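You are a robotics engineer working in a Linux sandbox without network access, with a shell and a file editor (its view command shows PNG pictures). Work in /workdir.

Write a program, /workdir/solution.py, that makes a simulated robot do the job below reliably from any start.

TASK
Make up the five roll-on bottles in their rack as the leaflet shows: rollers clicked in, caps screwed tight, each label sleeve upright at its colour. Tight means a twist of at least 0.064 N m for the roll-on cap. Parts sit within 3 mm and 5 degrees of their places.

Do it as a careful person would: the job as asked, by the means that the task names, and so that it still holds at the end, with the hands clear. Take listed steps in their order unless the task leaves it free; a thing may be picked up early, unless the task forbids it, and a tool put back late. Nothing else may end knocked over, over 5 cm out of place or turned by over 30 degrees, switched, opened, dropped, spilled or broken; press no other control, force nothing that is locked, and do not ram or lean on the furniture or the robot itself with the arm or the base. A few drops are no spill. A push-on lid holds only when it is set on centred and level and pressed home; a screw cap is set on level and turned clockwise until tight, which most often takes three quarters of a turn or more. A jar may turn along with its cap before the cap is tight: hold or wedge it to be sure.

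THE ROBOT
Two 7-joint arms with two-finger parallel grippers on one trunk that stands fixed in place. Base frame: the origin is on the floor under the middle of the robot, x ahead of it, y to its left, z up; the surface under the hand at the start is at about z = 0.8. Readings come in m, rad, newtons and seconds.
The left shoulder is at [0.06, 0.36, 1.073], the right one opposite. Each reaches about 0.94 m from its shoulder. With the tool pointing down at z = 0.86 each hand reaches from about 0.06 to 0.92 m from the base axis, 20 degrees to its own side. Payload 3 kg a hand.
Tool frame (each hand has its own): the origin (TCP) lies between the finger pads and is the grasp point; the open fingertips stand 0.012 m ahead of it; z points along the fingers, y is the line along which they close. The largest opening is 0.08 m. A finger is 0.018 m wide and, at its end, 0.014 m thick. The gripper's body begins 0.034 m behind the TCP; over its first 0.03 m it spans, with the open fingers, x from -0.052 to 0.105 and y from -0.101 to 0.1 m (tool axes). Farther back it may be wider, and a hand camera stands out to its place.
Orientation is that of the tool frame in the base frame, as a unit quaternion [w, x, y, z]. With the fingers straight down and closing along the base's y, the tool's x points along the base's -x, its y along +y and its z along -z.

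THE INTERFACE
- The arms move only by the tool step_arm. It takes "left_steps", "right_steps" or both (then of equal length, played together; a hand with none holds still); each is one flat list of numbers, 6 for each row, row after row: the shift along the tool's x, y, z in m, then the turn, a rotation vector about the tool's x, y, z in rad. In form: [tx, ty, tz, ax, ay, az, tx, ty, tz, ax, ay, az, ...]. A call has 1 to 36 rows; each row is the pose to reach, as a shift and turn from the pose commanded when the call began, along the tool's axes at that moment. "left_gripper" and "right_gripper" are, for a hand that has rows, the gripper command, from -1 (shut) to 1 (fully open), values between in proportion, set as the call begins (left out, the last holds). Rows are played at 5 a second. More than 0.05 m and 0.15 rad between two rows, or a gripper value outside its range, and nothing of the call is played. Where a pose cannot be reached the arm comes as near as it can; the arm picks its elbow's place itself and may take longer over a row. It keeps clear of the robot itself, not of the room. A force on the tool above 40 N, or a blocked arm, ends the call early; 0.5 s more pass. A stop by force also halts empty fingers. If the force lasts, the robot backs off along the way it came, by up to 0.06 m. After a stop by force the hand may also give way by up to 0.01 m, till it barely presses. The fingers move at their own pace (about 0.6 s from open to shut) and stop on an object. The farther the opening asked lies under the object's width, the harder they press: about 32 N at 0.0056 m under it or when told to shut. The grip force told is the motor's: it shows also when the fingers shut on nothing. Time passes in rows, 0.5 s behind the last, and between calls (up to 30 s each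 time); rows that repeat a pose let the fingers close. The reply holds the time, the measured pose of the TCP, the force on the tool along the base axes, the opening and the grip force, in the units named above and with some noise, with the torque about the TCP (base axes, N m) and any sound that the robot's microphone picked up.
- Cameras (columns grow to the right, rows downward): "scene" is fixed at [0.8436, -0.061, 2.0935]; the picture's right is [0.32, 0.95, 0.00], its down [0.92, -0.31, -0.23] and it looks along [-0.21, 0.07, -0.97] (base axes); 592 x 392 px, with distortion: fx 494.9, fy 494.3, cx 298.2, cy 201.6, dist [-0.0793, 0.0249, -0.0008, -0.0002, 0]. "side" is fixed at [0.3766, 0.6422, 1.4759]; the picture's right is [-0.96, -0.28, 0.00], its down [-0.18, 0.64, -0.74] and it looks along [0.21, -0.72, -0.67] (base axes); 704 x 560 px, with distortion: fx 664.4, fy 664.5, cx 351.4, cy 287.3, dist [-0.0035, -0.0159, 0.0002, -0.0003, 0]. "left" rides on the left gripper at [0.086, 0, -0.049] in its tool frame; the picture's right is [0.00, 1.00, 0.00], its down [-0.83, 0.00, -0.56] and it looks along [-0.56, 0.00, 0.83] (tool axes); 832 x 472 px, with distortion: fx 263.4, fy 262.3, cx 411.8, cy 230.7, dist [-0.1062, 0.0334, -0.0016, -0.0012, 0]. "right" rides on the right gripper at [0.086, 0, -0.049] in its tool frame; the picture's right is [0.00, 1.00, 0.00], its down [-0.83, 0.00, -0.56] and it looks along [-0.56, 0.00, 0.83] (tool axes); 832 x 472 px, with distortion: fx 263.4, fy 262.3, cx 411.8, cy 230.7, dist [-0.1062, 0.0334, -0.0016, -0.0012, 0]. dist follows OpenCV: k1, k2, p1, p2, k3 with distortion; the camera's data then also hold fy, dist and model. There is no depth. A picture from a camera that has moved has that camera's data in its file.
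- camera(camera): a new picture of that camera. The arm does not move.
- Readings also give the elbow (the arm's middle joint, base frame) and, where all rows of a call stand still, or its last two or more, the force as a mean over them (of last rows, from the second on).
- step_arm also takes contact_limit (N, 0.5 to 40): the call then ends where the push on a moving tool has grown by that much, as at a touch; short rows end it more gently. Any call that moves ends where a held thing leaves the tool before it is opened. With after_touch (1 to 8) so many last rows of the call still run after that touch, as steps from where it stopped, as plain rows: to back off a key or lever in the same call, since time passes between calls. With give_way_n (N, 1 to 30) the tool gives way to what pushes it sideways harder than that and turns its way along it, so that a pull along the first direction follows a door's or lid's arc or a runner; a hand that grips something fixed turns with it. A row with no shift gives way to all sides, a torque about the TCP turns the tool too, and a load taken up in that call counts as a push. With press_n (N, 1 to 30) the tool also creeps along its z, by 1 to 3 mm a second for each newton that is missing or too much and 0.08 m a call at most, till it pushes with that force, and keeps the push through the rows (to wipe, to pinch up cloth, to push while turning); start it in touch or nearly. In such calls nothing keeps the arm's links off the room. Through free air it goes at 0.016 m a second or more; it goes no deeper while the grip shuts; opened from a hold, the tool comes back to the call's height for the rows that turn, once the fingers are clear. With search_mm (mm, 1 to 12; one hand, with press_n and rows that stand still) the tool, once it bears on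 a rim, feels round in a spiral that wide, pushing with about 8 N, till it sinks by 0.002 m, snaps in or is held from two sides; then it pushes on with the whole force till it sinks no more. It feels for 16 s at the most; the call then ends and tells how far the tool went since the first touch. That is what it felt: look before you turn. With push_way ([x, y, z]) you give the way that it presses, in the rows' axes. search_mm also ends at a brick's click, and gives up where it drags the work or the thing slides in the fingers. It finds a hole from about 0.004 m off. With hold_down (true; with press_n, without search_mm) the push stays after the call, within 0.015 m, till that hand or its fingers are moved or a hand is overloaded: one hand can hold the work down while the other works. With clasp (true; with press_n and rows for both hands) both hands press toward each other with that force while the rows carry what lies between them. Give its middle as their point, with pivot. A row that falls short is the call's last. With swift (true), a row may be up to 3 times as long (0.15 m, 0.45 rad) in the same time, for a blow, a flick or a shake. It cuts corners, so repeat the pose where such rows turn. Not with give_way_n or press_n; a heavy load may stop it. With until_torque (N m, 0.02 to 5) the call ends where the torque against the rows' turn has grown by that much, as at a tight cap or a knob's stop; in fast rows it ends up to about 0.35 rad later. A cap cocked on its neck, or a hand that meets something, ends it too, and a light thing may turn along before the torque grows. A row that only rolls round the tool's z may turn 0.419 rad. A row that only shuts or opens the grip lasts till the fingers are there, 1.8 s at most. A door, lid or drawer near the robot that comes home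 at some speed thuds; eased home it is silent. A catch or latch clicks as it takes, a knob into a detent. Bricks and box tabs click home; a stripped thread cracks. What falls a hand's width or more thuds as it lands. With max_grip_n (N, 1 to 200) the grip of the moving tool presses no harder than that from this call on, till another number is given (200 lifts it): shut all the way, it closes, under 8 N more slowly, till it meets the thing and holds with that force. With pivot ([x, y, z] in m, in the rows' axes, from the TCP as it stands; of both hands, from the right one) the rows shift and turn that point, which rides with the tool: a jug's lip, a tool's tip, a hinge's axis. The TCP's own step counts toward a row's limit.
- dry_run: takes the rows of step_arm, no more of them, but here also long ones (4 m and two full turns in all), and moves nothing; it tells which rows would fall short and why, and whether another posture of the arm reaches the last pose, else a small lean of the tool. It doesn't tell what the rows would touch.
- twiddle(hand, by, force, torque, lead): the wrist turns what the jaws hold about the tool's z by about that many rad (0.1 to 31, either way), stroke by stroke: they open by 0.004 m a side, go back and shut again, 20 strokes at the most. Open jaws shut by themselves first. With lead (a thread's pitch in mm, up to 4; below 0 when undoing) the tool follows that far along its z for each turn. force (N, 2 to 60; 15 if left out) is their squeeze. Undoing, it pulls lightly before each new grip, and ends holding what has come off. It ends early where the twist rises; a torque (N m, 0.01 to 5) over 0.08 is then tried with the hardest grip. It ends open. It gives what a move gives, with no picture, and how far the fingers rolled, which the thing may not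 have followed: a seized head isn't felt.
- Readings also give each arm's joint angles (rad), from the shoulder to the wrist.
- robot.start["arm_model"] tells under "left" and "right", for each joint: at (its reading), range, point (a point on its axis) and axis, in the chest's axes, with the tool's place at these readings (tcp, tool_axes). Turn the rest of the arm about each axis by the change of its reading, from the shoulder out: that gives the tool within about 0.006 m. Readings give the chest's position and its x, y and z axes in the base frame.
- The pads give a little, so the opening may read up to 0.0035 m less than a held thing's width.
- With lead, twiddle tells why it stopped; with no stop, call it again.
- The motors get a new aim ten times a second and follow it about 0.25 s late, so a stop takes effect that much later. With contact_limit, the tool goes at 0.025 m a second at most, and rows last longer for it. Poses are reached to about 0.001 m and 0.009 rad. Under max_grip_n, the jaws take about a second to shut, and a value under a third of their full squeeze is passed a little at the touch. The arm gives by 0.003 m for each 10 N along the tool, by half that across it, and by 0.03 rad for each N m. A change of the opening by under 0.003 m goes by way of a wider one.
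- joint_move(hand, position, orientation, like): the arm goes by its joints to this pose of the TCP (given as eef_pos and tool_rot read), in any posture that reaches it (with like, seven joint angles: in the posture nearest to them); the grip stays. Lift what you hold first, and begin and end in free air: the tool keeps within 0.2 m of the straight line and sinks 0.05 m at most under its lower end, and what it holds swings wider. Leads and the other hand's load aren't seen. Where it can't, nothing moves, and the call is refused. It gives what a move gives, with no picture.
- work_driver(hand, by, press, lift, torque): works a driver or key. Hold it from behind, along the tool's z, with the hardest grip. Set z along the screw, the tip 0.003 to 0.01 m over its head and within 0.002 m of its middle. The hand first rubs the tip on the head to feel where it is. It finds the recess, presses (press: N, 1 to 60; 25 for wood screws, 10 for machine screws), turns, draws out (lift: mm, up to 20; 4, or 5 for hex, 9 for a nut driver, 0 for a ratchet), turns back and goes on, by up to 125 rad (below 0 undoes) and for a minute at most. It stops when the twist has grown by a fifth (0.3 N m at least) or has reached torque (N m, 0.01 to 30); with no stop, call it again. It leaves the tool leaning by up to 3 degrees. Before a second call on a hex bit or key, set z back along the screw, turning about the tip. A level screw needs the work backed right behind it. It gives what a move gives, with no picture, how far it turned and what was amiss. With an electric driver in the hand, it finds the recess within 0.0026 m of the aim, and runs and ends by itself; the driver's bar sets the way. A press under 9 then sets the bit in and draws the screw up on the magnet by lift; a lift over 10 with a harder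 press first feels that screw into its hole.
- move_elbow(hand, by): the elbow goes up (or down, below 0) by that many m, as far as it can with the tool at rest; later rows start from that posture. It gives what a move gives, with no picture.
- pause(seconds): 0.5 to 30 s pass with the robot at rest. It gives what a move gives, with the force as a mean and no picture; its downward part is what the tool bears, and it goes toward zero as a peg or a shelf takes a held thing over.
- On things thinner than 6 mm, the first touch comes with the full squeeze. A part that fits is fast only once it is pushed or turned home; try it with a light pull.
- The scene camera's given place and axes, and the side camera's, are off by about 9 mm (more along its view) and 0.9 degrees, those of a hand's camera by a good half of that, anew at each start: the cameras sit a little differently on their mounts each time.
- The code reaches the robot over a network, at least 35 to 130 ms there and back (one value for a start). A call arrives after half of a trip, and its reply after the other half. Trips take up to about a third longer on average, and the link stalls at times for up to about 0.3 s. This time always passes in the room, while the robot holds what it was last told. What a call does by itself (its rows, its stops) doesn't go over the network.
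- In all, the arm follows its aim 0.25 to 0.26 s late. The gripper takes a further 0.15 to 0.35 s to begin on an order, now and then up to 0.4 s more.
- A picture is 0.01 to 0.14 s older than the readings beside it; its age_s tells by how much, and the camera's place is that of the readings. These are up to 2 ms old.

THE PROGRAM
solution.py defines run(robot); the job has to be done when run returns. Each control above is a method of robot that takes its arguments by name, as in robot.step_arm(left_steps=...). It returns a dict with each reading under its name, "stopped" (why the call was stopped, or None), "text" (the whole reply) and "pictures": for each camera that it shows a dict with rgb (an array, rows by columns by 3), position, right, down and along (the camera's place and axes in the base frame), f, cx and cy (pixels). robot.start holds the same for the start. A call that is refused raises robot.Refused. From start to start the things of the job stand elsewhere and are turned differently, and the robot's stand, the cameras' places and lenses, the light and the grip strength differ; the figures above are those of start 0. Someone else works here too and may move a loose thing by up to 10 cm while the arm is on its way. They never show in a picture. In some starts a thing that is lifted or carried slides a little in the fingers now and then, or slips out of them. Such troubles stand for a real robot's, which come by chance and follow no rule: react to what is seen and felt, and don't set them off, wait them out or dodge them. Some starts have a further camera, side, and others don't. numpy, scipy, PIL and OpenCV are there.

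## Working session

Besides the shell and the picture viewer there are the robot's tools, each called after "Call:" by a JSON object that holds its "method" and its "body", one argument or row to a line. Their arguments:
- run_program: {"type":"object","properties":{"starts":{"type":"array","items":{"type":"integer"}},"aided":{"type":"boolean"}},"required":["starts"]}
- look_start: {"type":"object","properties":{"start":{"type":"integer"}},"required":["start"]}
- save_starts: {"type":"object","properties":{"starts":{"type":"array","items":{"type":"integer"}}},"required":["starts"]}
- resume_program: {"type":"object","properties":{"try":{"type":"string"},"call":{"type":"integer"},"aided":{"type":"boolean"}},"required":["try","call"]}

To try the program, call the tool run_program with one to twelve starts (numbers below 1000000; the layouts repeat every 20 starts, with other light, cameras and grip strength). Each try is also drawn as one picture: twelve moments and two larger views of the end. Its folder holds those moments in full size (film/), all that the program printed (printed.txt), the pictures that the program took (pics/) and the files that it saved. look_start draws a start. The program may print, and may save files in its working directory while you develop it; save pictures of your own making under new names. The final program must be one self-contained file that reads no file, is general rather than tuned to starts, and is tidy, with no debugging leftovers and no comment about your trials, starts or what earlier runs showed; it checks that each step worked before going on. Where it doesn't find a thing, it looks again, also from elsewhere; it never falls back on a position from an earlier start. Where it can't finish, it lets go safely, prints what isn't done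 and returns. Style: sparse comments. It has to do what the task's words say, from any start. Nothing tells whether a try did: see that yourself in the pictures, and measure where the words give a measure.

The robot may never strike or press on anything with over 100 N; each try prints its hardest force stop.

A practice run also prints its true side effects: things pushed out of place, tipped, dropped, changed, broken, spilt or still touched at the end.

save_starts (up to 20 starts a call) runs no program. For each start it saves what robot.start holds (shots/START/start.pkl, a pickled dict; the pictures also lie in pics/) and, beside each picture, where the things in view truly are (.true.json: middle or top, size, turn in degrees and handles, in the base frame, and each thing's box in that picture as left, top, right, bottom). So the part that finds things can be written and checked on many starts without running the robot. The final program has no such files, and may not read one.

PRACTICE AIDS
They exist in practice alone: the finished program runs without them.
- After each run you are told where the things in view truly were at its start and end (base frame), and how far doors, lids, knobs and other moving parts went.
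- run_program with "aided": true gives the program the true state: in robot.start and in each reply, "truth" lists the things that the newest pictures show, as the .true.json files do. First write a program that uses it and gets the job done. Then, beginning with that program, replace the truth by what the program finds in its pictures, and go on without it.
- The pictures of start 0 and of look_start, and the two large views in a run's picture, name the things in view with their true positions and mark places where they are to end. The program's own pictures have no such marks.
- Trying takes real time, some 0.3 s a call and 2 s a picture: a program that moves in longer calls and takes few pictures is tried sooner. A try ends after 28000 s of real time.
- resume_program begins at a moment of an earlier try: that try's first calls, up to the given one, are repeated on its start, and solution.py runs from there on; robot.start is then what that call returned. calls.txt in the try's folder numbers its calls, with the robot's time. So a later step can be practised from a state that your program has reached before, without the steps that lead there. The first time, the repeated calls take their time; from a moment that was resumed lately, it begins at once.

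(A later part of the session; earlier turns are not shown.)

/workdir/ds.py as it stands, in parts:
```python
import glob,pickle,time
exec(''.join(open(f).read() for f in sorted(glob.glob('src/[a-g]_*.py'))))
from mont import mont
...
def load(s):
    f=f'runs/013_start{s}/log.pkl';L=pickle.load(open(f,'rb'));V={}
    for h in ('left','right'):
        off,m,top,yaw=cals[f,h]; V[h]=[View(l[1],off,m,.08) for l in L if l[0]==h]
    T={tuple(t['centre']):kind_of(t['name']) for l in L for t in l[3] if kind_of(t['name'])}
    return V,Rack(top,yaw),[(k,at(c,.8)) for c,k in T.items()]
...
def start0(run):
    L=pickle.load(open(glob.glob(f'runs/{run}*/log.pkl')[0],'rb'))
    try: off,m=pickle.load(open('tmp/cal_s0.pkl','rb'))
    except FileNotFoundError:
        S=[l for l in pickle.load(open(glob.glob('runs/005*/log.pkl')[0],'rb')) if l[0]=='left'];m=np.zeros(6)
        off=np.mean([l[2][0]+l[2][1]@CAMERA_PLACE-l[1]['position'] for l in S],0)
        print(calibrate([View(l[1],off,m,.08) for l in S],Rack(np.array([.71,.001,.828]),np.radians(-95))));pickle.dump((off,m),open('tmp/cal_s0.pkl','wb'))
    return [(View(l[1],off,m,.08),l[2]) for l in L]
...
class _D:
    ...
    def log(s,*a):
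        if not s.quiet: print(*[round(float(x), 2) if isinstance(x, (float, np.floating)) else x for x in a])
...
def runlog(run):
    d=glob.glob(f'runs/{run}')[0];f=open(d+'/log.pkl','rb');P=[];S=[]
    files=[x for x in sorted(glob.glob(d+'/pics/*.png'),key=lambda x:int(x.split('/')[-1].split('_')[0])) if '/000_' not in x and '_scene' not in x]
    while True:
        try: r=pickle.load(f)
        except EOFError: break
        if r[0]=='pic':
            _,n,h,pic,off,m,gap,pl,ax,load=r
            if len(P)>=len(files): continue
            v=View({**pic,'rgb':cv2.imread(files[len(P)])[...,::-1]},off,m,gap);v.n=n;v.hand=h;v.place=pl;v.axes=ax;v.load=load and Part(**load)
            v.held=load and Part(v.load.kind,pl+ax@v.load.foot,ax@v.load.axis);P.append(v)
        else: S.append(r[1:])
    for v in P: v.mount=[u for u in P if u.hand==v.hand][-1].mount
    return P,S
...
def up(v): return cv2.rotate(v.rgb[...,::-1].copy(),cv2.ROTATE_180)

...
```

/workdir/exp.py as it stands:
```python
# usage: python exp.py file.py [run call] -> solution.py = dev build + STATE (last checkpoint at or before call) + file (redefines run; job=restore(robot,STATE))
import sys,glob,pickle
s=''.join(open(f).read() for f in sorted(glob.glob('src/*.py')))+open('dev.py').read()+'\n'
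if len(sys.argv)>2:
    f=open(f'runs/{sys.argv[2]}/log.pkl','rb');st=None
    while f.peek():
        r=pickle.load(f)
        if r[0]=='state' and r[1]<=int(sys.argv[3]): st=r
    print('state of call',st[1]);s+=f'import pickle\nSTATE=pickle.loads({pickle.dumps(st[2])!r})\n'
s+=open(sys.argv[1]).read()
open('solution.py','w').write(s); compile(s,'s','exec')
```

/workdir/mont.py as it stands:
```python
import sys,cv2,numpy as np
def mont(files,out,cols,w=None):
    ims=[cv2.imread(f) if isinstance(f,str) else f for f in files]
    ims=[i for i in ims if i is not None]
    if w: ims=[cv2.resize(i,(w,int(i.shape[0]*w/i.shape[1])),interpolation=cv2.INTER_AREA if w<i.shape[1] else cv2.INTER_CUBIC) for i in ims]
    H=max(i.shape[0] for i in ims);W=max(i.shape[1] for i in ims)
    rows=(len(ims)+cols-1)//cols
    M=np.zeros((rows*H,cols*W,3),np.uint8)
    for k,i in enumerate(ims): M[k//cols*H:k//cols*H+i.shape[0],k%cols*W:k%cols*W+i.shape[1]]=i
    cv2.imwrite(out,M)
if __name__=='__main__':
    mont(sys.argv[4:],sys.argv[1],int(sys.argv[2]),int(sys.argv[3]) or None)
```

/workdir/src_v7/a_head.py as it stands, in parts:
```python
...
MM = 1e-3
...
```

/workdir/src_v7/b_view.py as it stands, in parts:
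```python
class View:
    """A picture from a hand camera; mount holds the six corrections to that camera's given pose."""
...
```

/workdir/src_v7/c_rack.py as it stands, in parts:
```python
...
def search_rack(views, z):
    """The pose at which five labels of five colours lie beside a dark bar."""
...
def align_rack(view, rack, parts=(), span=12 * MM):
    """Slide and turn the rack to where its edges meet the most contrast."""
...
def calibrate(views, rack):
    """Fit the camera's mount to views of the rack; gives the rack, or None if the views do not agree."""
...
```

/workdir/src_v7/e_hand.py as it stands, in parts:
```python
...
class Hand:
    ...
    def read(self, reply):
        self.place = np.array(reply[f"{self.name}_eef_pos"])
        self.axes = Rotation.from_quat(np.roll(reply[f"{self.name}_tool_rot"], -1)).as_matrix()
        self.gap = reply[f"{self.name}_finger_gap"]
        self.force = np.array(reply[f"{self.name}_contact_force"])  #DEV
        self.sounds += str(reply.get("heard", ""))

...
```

Call:
{"method": "run_program", "body": {
  "starts": [120,121,122,123,125,126,127,129,131,135],
  "aided": true
}}

```text
start 120: the program crashed; ended at 76 s after 37 calls; force stops 0; side effects: none; picture: runs/034_start120/film.png
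truly, at the start (base frame, m): bottle rack middle [0.71, 0.001, 0.814], turned -95.0 degrees; roll-on bottle middle [0.606, 0.111, 0.834], turned 7.0 degrees; purple label sleeve middle [0.614, -0.076, 0.813], turned -91.0 degrees; roll-on bottle middle [0.572, 0.317, 0.834], turned -3.0 degrees; green label sleeve middle [0.546, 0.143, 0.813], turned 60.0 degrees; roll-on bottle middle [0.697, 0.177, 0.834], turned -48.0 degrees; yellow label sleeve middle [0.618, -0.152, 0.813], turned -88.0 degrees; roll-on bottle middle [0.626, 0.267, 0.834], turned -54.0 degrees; pink label sleeve middle [0.618, -0.014, 0.813], turned -83.0 degrees; roll-on bottle middle [0.694, 0.32, 0.834], turned 174.0 degrees; blue label sleeve middle [0.625, 0.058, 0.813], turned -81.0 degrees; roller insert middle [0.521, 0.013, 0.812], turned -92.0 degrees; roll-on cap middle [0.545, -0.134, 0.816], turned -62.0 degrees; roller insert middle [0.671, 0.233, 0.812], turned -124.0 degrees; roll-on cap middle [0.514, -0.233, 0.816], turned 37.0 degrees; roller insert middle [0.652, 0.174, 0.812], turned -43.0 degrees
truly, at the end (base frame, m): bottle rack middle [0.71, 0.001, 0.814], turned -96.0 degrees; roll-on bottle middle [0.606, 0.111, 0.834], turned 7.0 degrees; purple label sleeve middle [0.614, -0.076, 0.813], turned -91.0 degrees; roll-on bottle middle [0.572, 0.317, 0.834], turned -3.0 degrees; green label sleeve middle [0.546, 0.143, 0.813], turned 60.0 degrees; roll-on bottle middle [0.697, 0.177, 0.834], turned -48.0 degrees; yellow label sleeve middle [0.618, -0.152, 0.813], turned -88.0 degrees; roll-on bottle middle [0.626, 0.267, 0.834], turned -54.0 degrees; pink label sleeve middle [0.618, -0.014, 0.813], turned -83.0 degrees; roll-on bottle middle [0.694, 0.32,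 0.834], turned 174.0 degrees; blue label sleeve middle [0.625, 0.058, 0.813], turned -81.0 degrees; roller insert middle [0.521, 0.013, 0.812], turned -92.0 degrees; roll-on cap middle [0.545, -0.134, 0.816], turned -62.0 degrees; roller insert middle [0.671, 0.233, 0.812], turned -124.0 degrees; roll-on cap middle [0.514, -0.233, 0.816], turned 37.0 degrees; roller insert middle [0.652, 0.174, 0.812], turned -43.0 degrees
Traceback (most recent call last):
  File "solution.py", line 1601, in run
    if b.in_reach(b.rack, 6 * MM): break
       ^^^^^^^^^^
AttributeError: 'Bench' object has no attribute 'in_reach'

start 121: the program crashed; ended at 71 s after 37 calls; force stops 0; side effects: none; picture: runs/034_start121/film.png
truly, at the start (base frame, m): bottle rack middle [0.722, 0.103, 0.814], turned -93.0 degrees; roll-on bottle middle [0.565, 0.326, 0.834], turned 81.0 degrees; purple label sleeve middle [0.616, 0.046, 0.813], turned 71.0 degrees; roll-on bottle middle [0.552, 0.405, 0.834], turned 63.0 degrees; green label sleeve middle [0.59, 0.27, 0.813], turned 176.0 degrees; roll-on bottle middle [0.623, 0.346, 0.834], turned -91.0 degrees; yellow label sleeve middle [0.624, -0.013, 0.813], turned -107.0 degrees; roll-on bottle middle [0.683, 0.273, 0.834], turned -56.0 degrees; pink label sleeve middle [0.62, 0.126, 0.813], turned -7.0 degrees; roll-on bottle middle [0.713, 0.391, 0.834], turned -126.0 degrees; blue label sleeve middle [0.641, 0.198, 0.813], turned 129.0 degrees; roller insert middle [0.56, 0.45, 0.812], turned -98.0 degrees; roll-on cap middle [0.547, -0.05, 0.816], turned 79.0 degrees; roller insert middle [0.565, -0.091, 0.812], turned 70.0 degrees; roll-on cap middle [0.643, -0.306, 0.816], turned 115.0 degrees; roller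 insert middle [0.68, -0.06, 0.812], turned 76.0 degrees
truly, at the end (base frame, m): bottle rack middle [0.722, 0.103, 0.814], turned -93.0 degrees; roll-on bottle middle [0.565, 0.326, 0.834], turned 81.0 degrees; purple label sleeve middle [0.616, 0.046, 0.813], turned 71.0 degrees; roll-on bottle middle [0.552, 0.405, 0.834], turned 63.0 degrees; green label sleeve middle [0.59, 0.27, 0.813], turned 176.0 degrees; roll-on bottle middle [0.623, 0.346, 0.834], turned -91.0 degrees; yellow label sleeve middle [0.624, -0.013, 0.813], turned -107.0 degrees; roll-on bottle middle [0.683, 0.273, 0.834], turned -56.0 degrees; pink label sleeve middle [0.62, 0.126, 0.813], turned -7.0 degrees; roll-on bottle middle [0.713, 0.391, 0.834], turned -126.0 degrees; blue label sleeve middle [0.641, 0.198, 0.813], turned 129.0 degrees; roller insert middle [0.56, 0.45, 0.812], turned -98.0 degrees; roll-on cap middle [0.547, -0.05, 0.816], turned 79.0 degrees; roller insert middle [0.565, -0.091, 0.812], turned 70.0 degrees; roll-on cap middle [0.643, -0.306, 0.816], turned 115.0 degrees; roller insert middle [0.68, -0.06, 0.812], turned 76.0 degrees
Traceback (most recent call last):
  File "solution.py", line 1601, in run
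    if b.in_reach(b.rack, 6 * MM): break
       ^^^^^^^^^^
AttributeError: 'Bench' object has no attribute 'in_reach'

start 122: the program crashed; ended at 114 s after 56 calls; force stops 0; side effects: none; picture: runs/034_start122/film.png
truly, at the start (base frame, m): bottle rack middle [0.733, -0.029, 0.814], turned -88.0 degrees; roll-on bottle middle [0.55, 0.226, 0.834], turned -136.0 degrees; purple label sleeve middle [0.62, -0.062, 0.813], turned 156.0 degrees; roll-on bottle middle [0.582, 0.28, 0.834], turned 26.0 degrees; green label sleeve middle [0.617, 0.11, 0.813], turned -89.0 degrees; roll-on bottle middle [0.607, 0.228, 0.834], turned 55.0 degrees; yellow label sleeve middle [0.554, -0.155, 0.813], turned 18.0 degrees; roll-on bottle middle [0.72, 0.163, 0.834], turned -82.0 degrees; pink label sleeve middle [0.635, -0.004, 0.813], turned -77.0 degrees; roll-on bottle middle [0.681, 0.213, 0.834], turned 109.0 degrees; blue label sleeve middle [0.642, 0.048, 0.813], turned -85.0 degrees; roller insert middle [0.67, -0.078, 0.812], turned 145.0 degrees; roll-on cap middle [0.535, -0.229, 0.816], turned -104.0 degrees; roller insert middle [0.57, 0.164, 0.812], turned -98.0 degrees; roll-on cap middle [0.578, -0.262, 0.816], turned 91.0 degrees; roller insert middle [0.706, 0.26, 0.812], turned 163.0 degrees
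truly, at the end (base frame, m): bottle rack middle [0.733, -0.029, 0.814], turned -88.0 degrees; roll-on bottle middle [0.55, 0.226, 0.834], turned -136.0 degrees; purple label sleeve middle [0.62, -0.062, 0.813], turned 156.0 degrees; roll-on bottle middle [0.582, 0.28, 0.834], turned 26.0 degrees; green label sleeve middle [0.617, 0.11, 0.813], turned -89.0 degrees; roll-on bottle middle [0.607, 0.228, 0.834], turned 55.0 degrees; yellow label sleeve middle [0.554, -0.155, 0.813], turned 18.0 degrees; roll-on bottle middle [0.72, 0.163, 0.834], turned -82.0 degrees; pink label sleeve middle [0.635, -0.004, 0.813], turned -77.0 degrees; roll-on bottle middle [0.681, 0.213, 0.834], turned 109.0 degrees; blue label sleeve middle [0.642, 0.048, 0.813], turned -85.0 degrees; roller insert middle [0.67, -0.078, 0.812], turned 145.0 degrees; roll-on cap middle [0.535, -0.229, 0.816], turned -104.0 degrees; roller insert middle [0.57, 0.164, 0.812], turned -98.0 degrees; roll-on cap middle [0.578, -0.262, 0.816], turned 91.0 degrees; roller insert middle [0.706, 0.26, 0.812], turned 163.0 degrees
Setback: the views of the rack do not agree.
Traceback (most recent call last):
  File "solution.py", line 1601, in run
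    if b.in_reach(b.rack, 6 * MM): break
       ^^^^^^^^^^
AttributeError: 'Bench' object has no attribute 'in_reach'

start 123: the program crashed; ended at 74 s after 37 calls; force stops 0; side effects: none; picture: runs/034_start123/film.png
truly, at the start (base frame, m): bottle rack middle [0.788, 0.086, 0.814], turned -88.0 degrees; roll-on bottle middle [0.598, 0.259, 0.834], turned -90.0 degrees; purple label sleeve middle [0.663, 0.035, 0.813], turned -85.0 degrees; roll-on bottle middle [0.657, 0.331, 0.834], turned 135.0 degrees; green label sleeve middle [0.703, 0.222, 0.813], turned -111.0 degrees; roll-on bottle middle [0.738, 0.339, 0.834], turned 154.0 degrees; yellow label sleeve middle [0.717, -0.021, 0.813], turned 95.0 degrees; roll-on bottle middle [0.703, 0.28, 0.834], turned -88.0 degrees; pink label sleeve middle [0.691, 0.084, 0.813], turned -105.0 degrees; roll-on bottle middle [0.791, 0.342, 0.834], turned 125.0 degrees; blue label sleeve middle [0.707, 0.166, 0.813], turned 134.0 degrees; roller insert middle [0.652, 0.146, 0.812], turned -130.0 degrees; roll-on cap middle [0.576, -0.067, 0.816], turned -122.0 degrees; roller insert middle [0.696, -0.069, 0.812], turned -27.0 degrees; roll-on cap middle [0.709, -0.29, 0.816], turned -40.0 degrees; roller insert middle [0.653, -0.211, 0.812], turned -155.0 degrees
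truly, at the end (base frame, m): bottle rack middle [0.788, 0.085, 0.814], turned -89.0 degrees; roll-on bottle middle [0.598, 0.259, 0.834], turned -90.0 degrees; purple label sleeve middle [0.663, 0.035, 0.813], turned -85.0 degrees; roll-on bottle middle [0.657, 0.331, 0.834], turned 135.0 degrees; green label sleeve middle [0.703, 0.222, 0.813], turned -111.0 degrees; roll-on bottle middle [0.738, 0.339, 0.834], turned 154.0 degrees; yellow label sleeve middle [0.717, -0.021, 0.813], turned 95.0 degrees; roll-on bottle middle [0.703, 0.28, 0.834], turned -88.0 degrees; pink label sleeve middle [0.691, 0.084, 0.813], turned -105.0 degrees; roll-on bottle middle [0.791, 0.342, 0.834], turned 125.0 degrees; blue label sleeve middle [0.707, 0.166, 0.813], turned 134.0 degrees; roller insert middle [0.652, 0.146, 0.812], turned -130.0 degrees; roll-on cap middle [0.576, -0.067, 0.816], turned -122.0 degrees; roller insert middle [0.696, -0.069, 0.812], turned -27.0 degrees; roll-on cap middle [0.709, -0.29, 0.816], turned -40.0 degrees; roller insert middle [0.653, -0.211, 0.812], turned -155.0 degrees
Traceback (most recent call last):
  File "solution.py", line 1601, in run
    if b.in_reach(b.rack, 6 * MM): break
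       ^^^^^^^^^^
AttributeError: 'Bench' object has no attribute 'in_reach'

start 125: the program crashed; ended at 70 s after 37 calls; force stops 0; side effects: none; picture: runs/034_start125/film.png
truly, at the start (base frame, m): bottle rack middle [0.721, -0.028, 0.814], turned -92.0 degrees; roll-on bottle middle [0.593, 0.142, 0.834], turned 129.0 degrees; purple label sleeve middle [0.626, -0.058, 0.813], turned -85.0 degrees; roll-on bottle middle [0.563, 0.328, 0.834], turned 69.0 degrees; green label sleeve middle [0.655, 0.142, 0.813], turned 6.0 degrees; roll-on bottle middle [0.635, 0.273, 0.834], turned 142.0 degrees; yellow label sleeve middle [0.65, -0.122, 0.813], turned 173.0 degrees; roll-on bottle middle [0.703, 0.187, 0.834], turned 59.0 degrees; pink label sleeve middle [0.64, 0.004, 0.813], turned -77.0 degrees; roll-on bottle middle [0.749, 0.179, 0.834], turned -2.0 degrees; blue label sleeve middle [0.619, 0.066, 0.813], turned -119.0 degrees; roller insert middle [0.682, 0.347, 0.812], turned -99.0 degrees; roll-on cap middle [0.637, -0.262, 0.816], turned -105.0 degrees; roller insert middle [0.593, -0.163, 0.812], turned 173.0 degrees; roll-on cap middle [0.645, -0.32, 0.816], turned -180.0 degrees; roller insert middle [0.583, 0.213, 0.812], turned 37.0 degrees
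truly, at the end (base frame, m): bottle rack middle [0.721, -0.028, 0.814], turned -92.0 degrees; roll-on bottle middle [0.593, 0.142, 0.834], turned 129.0 degrees; purple label sleeve middle [0.626, -0.058, 0.813], turned -85.0 degrees; roll-on bottle middle [0.563, 0.328, 0.834], turned 69.0 degrees; green label sleeve middle [0.655, 0.142, 0.813], turned 6.0 degrees; roll-on bottle middle [0.635, 0.273, 0.834], turned 142.0 degrees; yellow label sleeve middle [0.65, -0.122, 0.813], turned 173.0 degrees; roll-on bottle middle [0.703, 0.187, 0.834], turned 59.0 degrees; pink label sleeve middle [0.64, 0.004, 0.813], turned -77.0 degrees; roll-on bottle middle [0.749, 0.179, 0.834], turned -2.0 degrees; blue label sleeve middle [0.619, 0.066, 0.813], turned -119.0 degrees; roller insert middle [0.682, 0.347, 0.812], turned -99.0 degrees; roll-on cap middle [0.637, -0.262, 0.816], turned -105.0 degrees; roller insert middle [0.593, -0.163, 0.812], turned 173.0 degrees; roll-on cap middle [0.645, -0.32, 0.816], turned -180.0 degrees; roller insert middle [0.583, 0.213, 0.812], turned 37.0 degrees
Traceback (most recent call last):
  File "solution.py", line 1601, in run
    if b.in_reach(b.rack, 6 * MM): break
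       ^^^^^^^^^^
AttributeError: 'Bench' object has no attribute 'in_reach'

start 126: the program crashed; ended at 72 s after 37 calls; force stops 0; side effects: none; picture: runs/034_start126/film.png
truly, at the start (base frame, m): bottle rack middle [0.714, 0.124, 0.814], turned -93.0 degrees; roll-on bottle middle [0.61, 0.424, 0.834], turned -84.0 degrees; purple label sleeve middle [0.631, 0.077, 0.813], turned -94.0 degrees; roll-on bottle middle [0.654, 0.471, 0.834], turned 42.0 degrees; green label sleeve middle [0.681, 0.291, 0.813], turned -84.0 degrees; roll-on bottle middle [0.58, 0.355, 0.834], turned 176.0 degrees; yellow label sleeve middle [0.637, -0.022, 0.813], turned -78.0 degrees; roll-on bottle middle [0.726, 0.323, 0.834], turned -92.0 degrees; pink label sleeve middle [0.617, 0.132, 0.813], turned -92.0 degrees; roll-on bottle middle [0.662, 0.34, 0.834], turned -40.0 degrees; blue label sleeve middle [0.639, 0.211, 0.813], turned -105.0 degrees; roller insert middle [0.513, 0.219, 0.812], turned 79.0 degrees; roll-on cap middle [0.54, 0.011, 0.816], turned 18.0 degrees; roller insert middle [0.685, 0.411, 0.812], turned 159.0 degrees; roll-on cap middle [0.566, -0.179, 0.816], turned 109.0 degrees; roller insert middle [0.576, 0.292, 0.812], turned 76.0 degrees
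truly, at the end (base frame, m): bottle rack middle [0.714, 0.124, 0.814], turned -93.0 degrees; roll-on bottle middle [0.61, 0.424, 0.834], turned -84.0 degrees; purple label sleeve middle [0.631, 0.077, 0.813], turned -94.0 degrees; roll-on bottle middle [0.654, 0.471, 0.834], turned 42.0 degrees; green label sleeve middle [0.681, 0.291, 0.813], turned -84.0 degrees; roll-on bottle middle [0.58, 0.355, 0.834], turned 176.0 degrees; yellow label sleeve middle [0.637, -0.022, 0.813], turned -78.0 degrees; roll-on bottle middle [0.726, 0.323, 0.834], turned -92.0 degrees; pink label sleeve middle [0.617, 0.132, 0.813], turned -92.0 degrees; roll-on bottle middle [0.662, 0.34, 0.834], turned -40.0 degrees; blue label sleeve middle [0.639, 0.211, 0.813], turned -105.0 degrees; roller insert middle [0.513, 0.219, 0.812], turned 79.0 degrees; roll-on cap middle [0.54, 0.011, 0.816], turned 18.0 degrees; roller insert middle [0.685, 0.411, 0.812], turned 159.0 degrees; roll-on cap middle [0.566, -0.179, 0.816], turned 109.0 degrees; roller insert middle [0.576, 0.292, 0.812], turned 76.0 degrees
Traceback (most recent call last):
  File "solution.py", line 1601, in run
    if b.in_reach(b.rack, 6 * MM): break
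       ^^^^^^^^^^
AttributeError: 'Bench' object has no attribute 'in_reach'

start 127: the program crashed; ended at 72 s after 37 calls; force stops 0; side effects: none; picture: runs/034_start127/film.png
truly, at the start (base frame, m): bottle rack middle [0.736, 0.039, 0.814], turned -90.0 degrees; roll-on bottle middle [0.596, 0.321, 0.834], turned -111.0 degrees; purple label sleeve middle [0.628, -0.018, 0.813], turned -95.0 degrees; roll-on bottle middle [0.54, 0.246, 0.834], turned -137.0 degrees; green label sleeve middle [0.609, 0.196, 0.813], turned -90.0 degrees; roll-on bottle middle [0.597, 0.262, 0.834], turned 47.0 degrees; yellow label sleeve middle [0.624, -0.075, 0.813], turned -121.0 degrees; roll-on bottle middle [0.672, 0.273, 0.834], turned -51.0 degrees; pink label sleeve middle [0.615, 0.049, 0.813], turned 164.0 degrees; roll-on bottle middle [0.744, 0.234, 0.834], turned -142.0 degrees; blue label sleeve middle [0.656, 0.16, 0.813], turned -81.0 degrees; roller insert middle [0.562, 0.197, 0.812], turned 161.0 degrees; roll-on cap middle [0.599, -0.179, 0.816], turned 155.0 degrees; roller insert middle [0.683, 0.227, 0.812], turned -92.0 degrees; roll-on cap middle [0.588, -0.348, 0.816], turned -70.0 degrees; roller insert middle [0.574, -0.064, 0.812], turned 128.0 degrees
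truly, at the end (base frame, m): bottle rack middle [0.736, 0.039, 0.814], turned -90.0 degrees; roll-on bottle middle [0.596, 0.321, 0.834], turned -111.0 degrees; purple label sleeve middle [0.628, -0.018, 0.813], turned -95.0 degrees; roll-on bottle middle [0.54, 0.246, 0.834], turned -137.0 degrees; green label sleeve middle [0.609, 0.196, 0.813], turned -90.0 degrees; roll-on bottle middle [0.597, 0.262, 0.834], turned 47.0 degrees; yellow label sleeve middle [0.624, -0.075, 0.813], turned -121.0 degrees; roll-on bottle middle [0.672, 0.273, 0.834], turned -51.0 degrees; pink label sleeve middle [0.615, 0.049, 0.813], turned 164.0 degrees; roll-on bottle middle [0.744, 0.234, 0.834], turned -142.0 degrees; blue label sleeve middle [0.656, 0.16, 0.813], turned -81.0 degrees; roller insert middle [0.562, 0.197, 0.812], turned 161.0 degrees; roll-on cap middle [0.599, -0.179, 0.816], turned 155.0 degrees; roller insert middle [0.683, 0.227, 0.812], turned -92.0 degrees; roll-on cap middle [0.588, -0.348, 0.816], turned -70.0 degrees; roller insert middle [0.574, -0.064, 0.812], turned 128.0 degrees
Traceback (most recent call last):
  File "solution.py", line 1601, in run
    if b.in_reach(b.rack, 6 * MM): break
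       ^^^^^^^^^^
AttributeError: 'Bench' object has no attribute 'in_reach'

start 129: the program crashed; ended at 80 s after 37 calls; force stops 0; side effects: none; picture: runs/034_start129/film.png
truly, at the start (base frame, m): bottle rack middle [0.778, 0.1, 0.814], turned -90.0 degrees; roll-on bottle middle [0.587, 0.343, 0.834], turned -123.0 degrees; purple label sleeve middle [0.708, 0.032, 0.813], turned -108.0 degrees; roll-on bottle middle [0.696, 0.415, 0.834], turned 138.0 degrees; green label sleeve middle [0.686, 0.261, 0.813], turned 48.0 degrees; roll-on bottle middle [0.68, 0.319, 0.834], turned -100.0 degrees; yellow label sleeve middle [0.691, -0.054, 0.813], turned -74.0 degrees; roll-on bottle middle [0.747, 0.273, 0.834], turned -84.0 degrees; pink label sleeve middle [0.67, 0.111, 0.813], turned 57.0 degrees; roll-on bottle middle [0.762, 0.363, 0.834], turned -74.0 degrees; blue label sleeve middle [0.697, 0.192, 0.813], turned -95.0 degrees; roller insert middle [0.65, 0.36, 0.812], turned -11.0 degrees; roll-on cap middle [0.625, -0.041, 0.816], turned -25.0 degrees; roller insert middle [0.744, 0.311, 0.812], turned 105.0 degrees; roll-on cap middle [0.634, -0.176, 0.816], turned -69.0 degrees; roller insert middle [0.615, 0.24, 0.812], turned 19.0 degrees
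truly, at the end (base frame, m): bottle rack middle [0.778, 0.1, 0.814], turned -90.0 degrees; roll-on bottle middle [0.587, 0.343, 0.834], turned -123.0 degrees; purple label sleeve middle [0.708, 0.032, 0.813], turned -108.0 degrees; roll-on bottle middle [0.696, 0.415, 0.834], turned 138.0 degrees; green label sleeve middle [0.686, 0.261, 0.813], turned 48.0 degrees; roll-on bottle middle [0.68, 0.319, 0.834], turned -100.0 degrees; yellow label sleeve middle [0.691, -0.054, 0.813], turned -74.0 degrees; roll-on bottle middle [0.747, 0.273, 0.834], turned -84.0 degrees; pink label sleeve middle [0.67, 0.111, 0.813], turned 57.0 degrees; roll-on bottle middle [0.762, 0.363, 0.834], turned -74.0 degrees; blue label sleeve middle [0.697, 0.192, 0.813], turned -95.0 degrees; roller insert middle [0.65, 0.36, 0.812], turned -11.0 degrees; roll-on cap middle [0.625, -0.041, 0.816], turned -25.0 degrees; roller insert middle [0.744, 0.311, 0.812], turned 105.0 degrees; roll-on cap middle [0.634, -0.176, 0.816], turned -69.0 degrees; roller insert middle [0.615, 0.24, 0.812], turned 19.0 degrees
Traceback (most recent call last):
  File "solution.py", line 1601, in run
    if b.in_reach(b.rack, 6 * MM): break
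       ^^^^^^^^^^
AttributeError: 'Bench' object has no attribute 'in_reach'

start 131: the program crashed; ended at 73 s after 37 calls; force stops 0; side effects: none; picture: runs/034_start131/film.png
truly, at the start (base frame, m): bottle rack middle [0.728, 0.1, 0.814], turned -90.0 degrees; roll-on bottle middle [0.662, 0.146, 0.834], turned 160.0 degrees; purple label sleeve middle [0.632, 0.029, 0.813], turned -112.0 degrees; roll-on bottle middle [0.564, 0.255, 0.834], turned 104.0 degrees; green label sleeve middle [0.636, 0.21, 0.813], turned -112.0 degrees; roll-on bottle middle [0.74, 0.334, 0.834], turned 94.0 degrees; yellow label sleeve middle [0.636, -0.025, 0.813], turned -89.0 degrees; roll-on bottle middle [0.636, 0.301, 0.834], turned -55.0 degrees; pink label sleeve middle [0.627, 0.08, 0.813], turned -91.0 degrees; roll-on bottle middle [0.653, 0.394, 0.834], turned 7.0 degrees; blue label sleeve middle [0.611, 0.139, 0.813], turned 61.0 degrees; roller insert middle [0.582, 0.313, 0.812], turned -136.0 degrees; roll-on cap middle [0.584, -0.044, 0.816], turned -63.0 degrees; roller insert middle [0.523, 0.288, 0.812], turned 176.0 degrees; roll-on cap middle [0.661, -0.317, 0.816], turned 165.0 degrees; roller insert middle [0.513, 0.12, 0.812], turned -121.0 degrees
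truly, at the end (base frame, m): bottle rack middle [0.728, 0.1, 0.814], turned -90.0 degrees; roll-on bottle middle [0.662, 0.146, 0.834], turned 160.0 degrees; purple label sleeve middle [0.632, 0.029, 0.813], turned -112.0 degrees; roll-on bottle middle [0.564, 0.255, 0.834], turned 104.0 degrees; green label sleeve middle [0.636, 0.21, 0.813], turned -112.0 degrees; roll-on bottle middle [0.74, 0.334, 0.834], turned 94.0 degrees; yellow label sleeve middle [0.636, -0.025, 0.813], turned -89.0 degrees; roll-on bottle middle [0.636, 0.301, 0.834], turned -55.0 degrees; pink label sleeve middle [0.627, 0.08, 0.813], turned -91.0 degrees; roll-on bottle middle [0.653, 0.394, 0.834], turned 7.0 degrees; blue label sleeve middle [0.611, 0.139, 0.813], turned 61.0 degrees; roller insert middle [0.582, 0.313, 0.812], turned -136.0 degrees; roll-on cap middle [0.584, -0.044, 0.816], turned -63.0 degrees; roller insert middle [0.523, 0.288, 0.812], turned 176.0 degrees; roll-on cap middle [0.661, -0.317, 0.816], turned 165.0 degrees; roller insert middle [0.513, 0.12, 0.812], turned -121.0 degrees
Traceback (most recent call last):
  File "solution.py", line 1601, in run
    if b.in_reach(b.rack, 6 * MM): break
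       ^^^^^^^^^^
AttributeError: 'Bench' object has no attribute 'in_reach'

start 135: the program crashed; ended at 76 s after 37 calls; force stops 0; side effects: none; picture: runs/034_start135/film.png
truly, at the start (base frame, m): bottle rack middle [0.728, 0.041, 0.814], turned 94.0 degrees; roll-on bottle middle [0.523, 0.168, 0.834], turned -144.0 degrees; purple label sleeve middle [0.636, -0.054, 0.813], turned -98.0 degrees; roll-on bottle middle [0.559, 0.32, 0.834], turned 160.0 degrees; green label sleeve middle [0.628, 0.213, 0.813], turned -18.0 degrees; roll-on bottle middle [0.705, 0.273, 0.834], turned 115.0 degrees; yellow label sleeve middle [0.651, -0.13, 0.813], turned -88.0 degrees; roll-on bottle middle [0.632, 0.149, 0.834], turned -177.0 degrees; pink label sleeve middle [0.624, 0.024, 0.813], turned -105.0 degrees; roll-on bottle middle [0.544, 0.226, 0.834], turned 155.0 degrees; blue label sleeve middle [0.647, 0.084, 0.813], turned 67.0 degrees; roller insert middle [0.592, -0.109, 0.812], turned 13.0 degrees; roll-on cap middle [0.558, -0.214, 0.816], turned 75.0 degrees; roller insert middle [0.603, -0.194, 0.812], turned 100.0 degrees; roll-on cap middle [0.631, -0.343, 0.816], turned 145.0 degrees; roller insert middle [0.511, 0.066, 0.812], turned 129.0 degrees
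truly, at the end (base frame, m): bottle rack middle [0.728, 0.041, 0.814], turned 94.0 degrees; roll-on bottle middle [0.523, 0.168, 0.834], turned -144.0 degrees; purple label sleeve middle [0.636, -0.054, 0.813], turned -98.0 degrees; roll-on bottle middle [0.559, 0.32, 0.834], turned 160.0 degrees; green label sleeve middle [0.628, 0.213, 0.813], turned -18.0 degrees; roll-on bottle middle [0.705, 0.273, 0.834], turned 115.0 degrees; yellow label sleeve middle [0.651, -0.13, 0.813], turned -88.0 degrees; roll-on bottle middle [0.632, 0.149, 0.834], turned -177.0 degrees; pink label sleeve middle [0.624, 0.024, 0.813], turned -105.0 degrees; roll-on bottle middle [0.544, 0.226, 0.834], turned 155.0 degrees; blue label sleeve middle [0.647, 0.084, 0.813], turned 67.0 degrees; roller insert middle [0.592, -0.109, 0.812], turned 13.0 degrees; roll-on cap middle [0.558, -0.214, 0.816], turned 75.0 degrees; roller insert middle [0.603, -0.194, 0.812], turned 100.0 degrees; roll-on cap middle [0.631, -0.343, 0.816], turned 145.0 degrees; roller insert middle [0.511, 0.066, 0.812], turned 129.0 degrees
Traceback (most recent call last):
  File "solution.py", line 1601, in run
    if b.in_reach(b.rack, 6 * MM): break
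       ^^^^^^^^^^
AttributeError: 'Bench' object has no attribute 'in_reach'
```

```bash
cd /workdir && sed -i 's/if b.in_reach/if job.in_reach/' tmp/e8.py && python exp.py tmp/e8.py && grep "^#" runs/034_start122/out.txt | grep -v found | cut -c1-200; cat > tmp/q2.py <<'EOF'
exec(open('ds.py').read())
P,S=runlog('034_start122')
print([(v.n,v.hand[0]) for v in P])
mont([up(v) for v in P[:16]],'tmp/w.png',4,416)
EOF
python - < tmp/q2.py
```

```text
#10 p2 rack height 828.3
#20 p7 calibrated left [-3.12  0.81 -0.23 -1.3  -9.39 -4.64] None None
#20 p7 SETBACK the views of the rack do not agree
#29 p10 rack height 828.2
#39 p15 calibrated left [-3.67  0.81 -0.53 -0.37 -6.6  -3.71] [732.87 -29.45 828.2 ] 271.52
#56 p23 calibrated right [ 3.69 -4.16 -8.69 11.41 -6.18 -1.73] [733.03 -29.04 828.2 ] 271.73
#56 p23 leaflet [ 53.   0. -28.] -0.02
[(3, 'l'), (5, 'l'), (7, 'l'), (12, 'l'), (14, 'l'), (16, 'l'), (18, 'l'), (20, 'l'), (22, 'l'), (24, 'l'), (26, 'l'), (31, 'l'), (33, 'l'), (35, 'l'), (37, 'l'), (39, 'l'), (42, 'r'), (44, 'r'), (46, 'r'), (48, 'r'), (50, 'r'), (52, 'r'), (54, 'r'), (56, 'r')]
```

View /workdir/tmp/w.png

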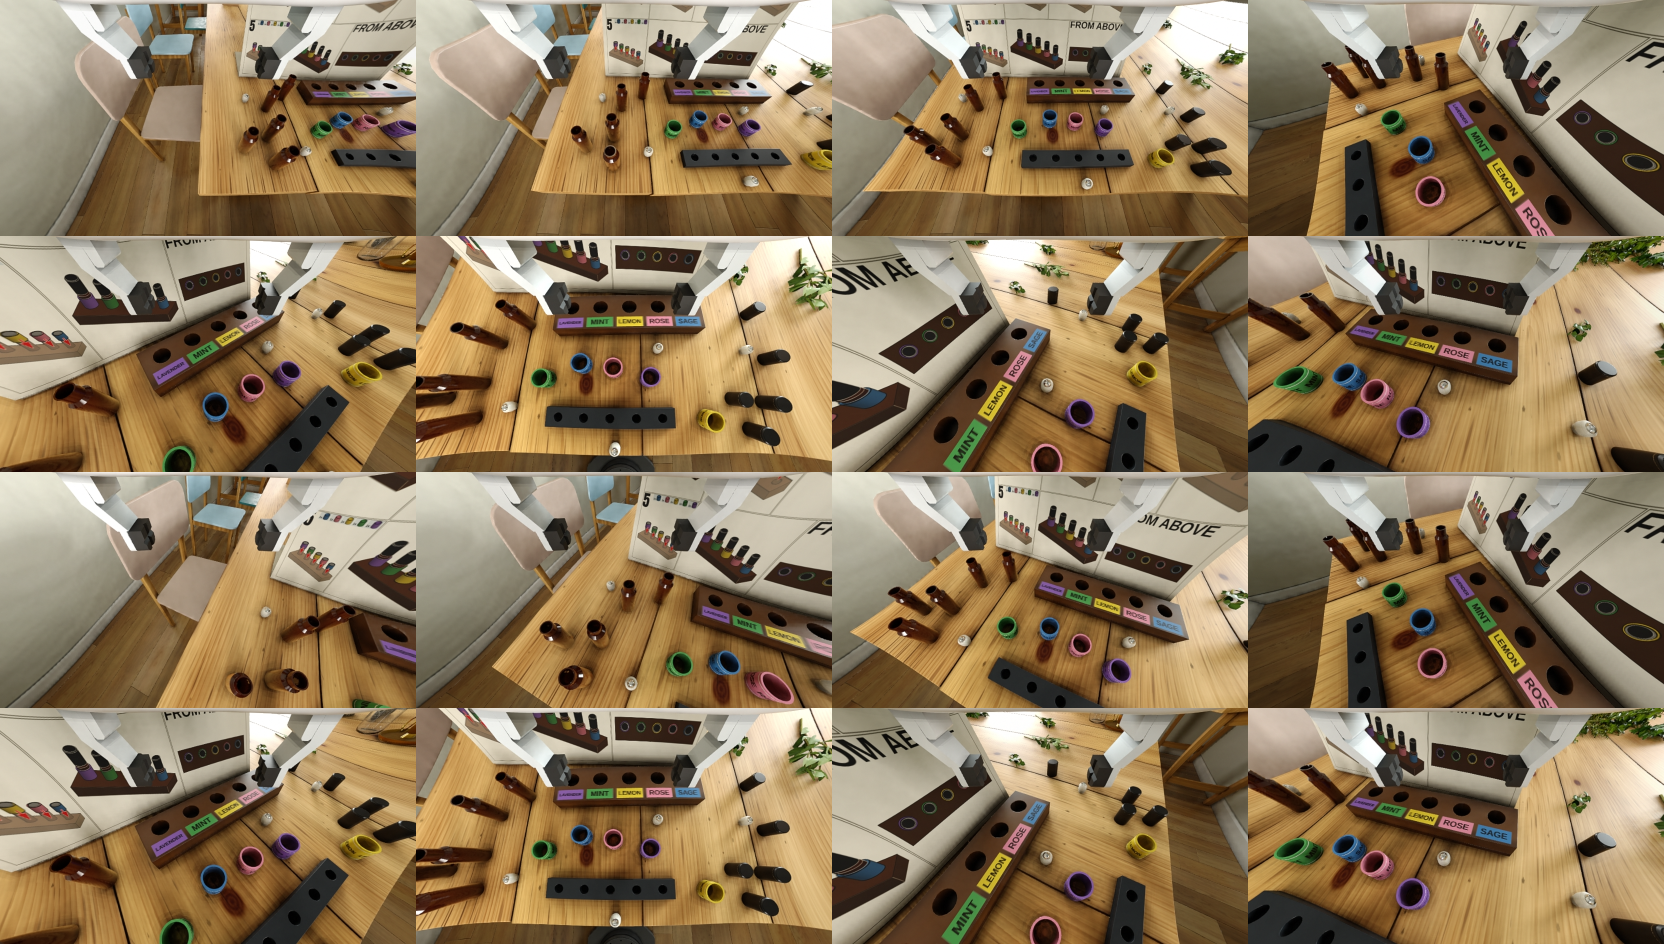

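```bash
cd /workdir && cat > tmp/q2.py <<'EOF'
src=open('ds.py').read().replace("exec(''.join(open(f).read() for f in sorted(glob.glob('src/[a-g]_*.py'))))","exec(''.join(open(f).read() for f in sorted(glob.glob('src/[a-g]_*.py'))).replace('    return racks[0] if min(agree)','    AG.append(agree)\\n    return racks[0] if min(agree)'))")
AG=[];exec(src)
import os
def first(run,n=16):
    d=f'runs/{run}';f=open(d+'/log.pkl','rb');P=[]
    files=[x for x in sorted(glob.glob(d+'/pics/*.png'),key=lambda x:int(x.split('/')[-1].split('_')[0])) if '/000_' not in x and '_scene' not in x]
    while len(P)<n:
        r=pickle.load(f)
        if r[0]=='pic':
            _,k,h,pic,off,m,gap,pl,ax,load=r
            v=View({**pic,'rgb':cv2.imread(files[len(P)])[...,::-1]},off,m,gap);v.hand=h;P.append(v)
    return P
for d in sorted(glob.glob('runs/034*'))+sorted(glob.glob('runs/032*')):
    P=first(d[5:]);out=[]
    for V in (P[:8],P[8:]):
        m=np.zeros(6)
        for v in V: v.mount=m
        r=search_rack(V[:3],.8282);r=calibrate(V[3:]+V[2:3],r);out.append(np.round(AG[-1],2))
    print(d[5:],*out,flush=True)
EOF
timeout 560 python - < tmp/q2.py
```

```text
034_start120 [0.97 0.99 0.91 0.91 0.97 0.98] [0.83 0.98 0.86 0.92 0.99 0.98]
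034_start121 [0.97 0.97 0.86 0.95 0.96 0.98] [0.99 0.94 0.88 0.95 0.95 0.94]
034_start122 [0.98 0.91 0.51 0.91 0.97 0.85] [0.98 0.93 0.88 0.93 0.99 0.95]
034_start123 [0.98 0.96 0.94 0.93 0.96 0.93] [0.94 0.88 0.98 0.95 0.97 0.94]
034_start125 [0.94 1.   0.93 0.97 0.99 0.95] [0.95 0.99 0.93 0.98 0.99 1.  ]
034_start126 [0.96 1.   0.94 0.97 1.   0.99] [0.93 0.9  0.96 0.94 1.   1.  ]
034_start127 [0.96 0.95 0.85 0.96 0.97 0.98] [0.94 0.97 0.98 0.93 1.   0.97]
034_start129 [0.79 0.98 0.9  0.94 0.94 0.87] [0.93 0.81 0.99 0.97 0.97 0.86]
034_start131 [0.98 0.99 0.92 0.93 1.   0.92] [1.   0.9  0.9  0.94 1.   0.92]
034_start135 [0.89 0.95 0.95 0.92 0.93 0.94] [0.94 0.98 0.92 0.97 0.91 0.93]
032_start73 [0.94 0.98 0.93 0.94 0.99 1.  ] [0.98 0.93 0.89 0.97 0.92 0.96]
032_start74 [0.95 0.98 0.94 0.92 0.96 0.98] [0.98 0.96 0.93 0.96 0.99 0.95]
032_start76 [1.   0.96 0.94 0.99 1.   0.93] [0.95 0.93 0.95 0.93 0.96 0.92]
032_start80 [0.96 1.   0.92 0.94 0.99 0.98] [0.91 1.   0.91 0.95 0.98 0.98]
032_start81 [1.   0.98 0.96 0.99 1.   1.  ] [0.99 0.97 0.94 0.94 0.99 0.97]
032_start82 [1.   0.9  0.93 0.98 0.99 0.92] [1.   0.96 0.94 0.97 0.98 0.99]
032_start83 [1.   0.96 0.94 0.97 0.99 0.93] [0.94 0.91 0.95 0.97 0.97 0.9 ]
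032_start84 [0.93 1.   0.93 0.95 1.   0.94] [0.96 0.9  0.93 0.97 0.99 0.88]
032_start85 [0.97 0.97 0.96 0.97 1.   0.93] [0.95 0.88 0.94 0.95 0.99 0.99]
032_start86 [0.96 0.96 0.96 0.95 1.   1.  ] [0.99 0.95 0.93 0.79 0.99 0.99]
```

```bash
cd /workdir && python - <<'EOF'
s=open('tmp/q2.py').read();exec(s[:s.index("for d in sorted")])
P=first('034_start122');V=P[:8];m=np.zeros(6)
for v in V: v.mount=m
r0=search_rack(V[:3],.8282);print(r0)
for v in V[3:]+V[2:3]: print(align_rack(v,r0,span=18*MM))
r=calibrate(V[3:]+V[2:3],r0);print(m*1e3,np.round(AG[-1],2))
r=calibrate(V[3:]+V[2:3],r0);print(m*1e3,np.round(AG[-1],2),r)
EOF
```

```text
Rack(top=array([ 0.73, -0.02,  0.83]), yaw=np.float64(-1.5707963267948966))
(Rack(top=array([ 0.73, -0.03,  0.83]), yaw=np.float64(-1.53588974175501)), np.float32(7820.0))
(Rack(top=array([ 0.74, -0.02,  0.83]), yaw=np.float64(-1.53588974175501)), np.float32(9146.0))
(Rack(top=array([ 0.73, -0.02,  0.83]), yaw=np.float64(-1.5533430342749532)), np.float32(9032.333))
(Rack(top=array([ 0.74, -0.03,  0.83]), yaw=np.float64(-1.5533430342749532)), np.float32(8091.3335))
(Rack(top=array([ 0.73, -0.03,  0.83]), yaw=np.float64(-1.5533430342749532)), np.float32(10595.333))
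(Rack(top=array([ 0.73, -0.02,  0.83]), yaw=np.float64(-1.5533430342749532)), np.float32(9866.0))
[-3.12  0.77 -0.14 -1.25 -9.41 -4.63] [0.98 0.91 0.51 0.91 0.97 0.85]
[-3.12  0.77 -0.14 -1.24 -9.41 -4.64] [0.98 0.91 0.51 0.92 0.97 0.85] None
```

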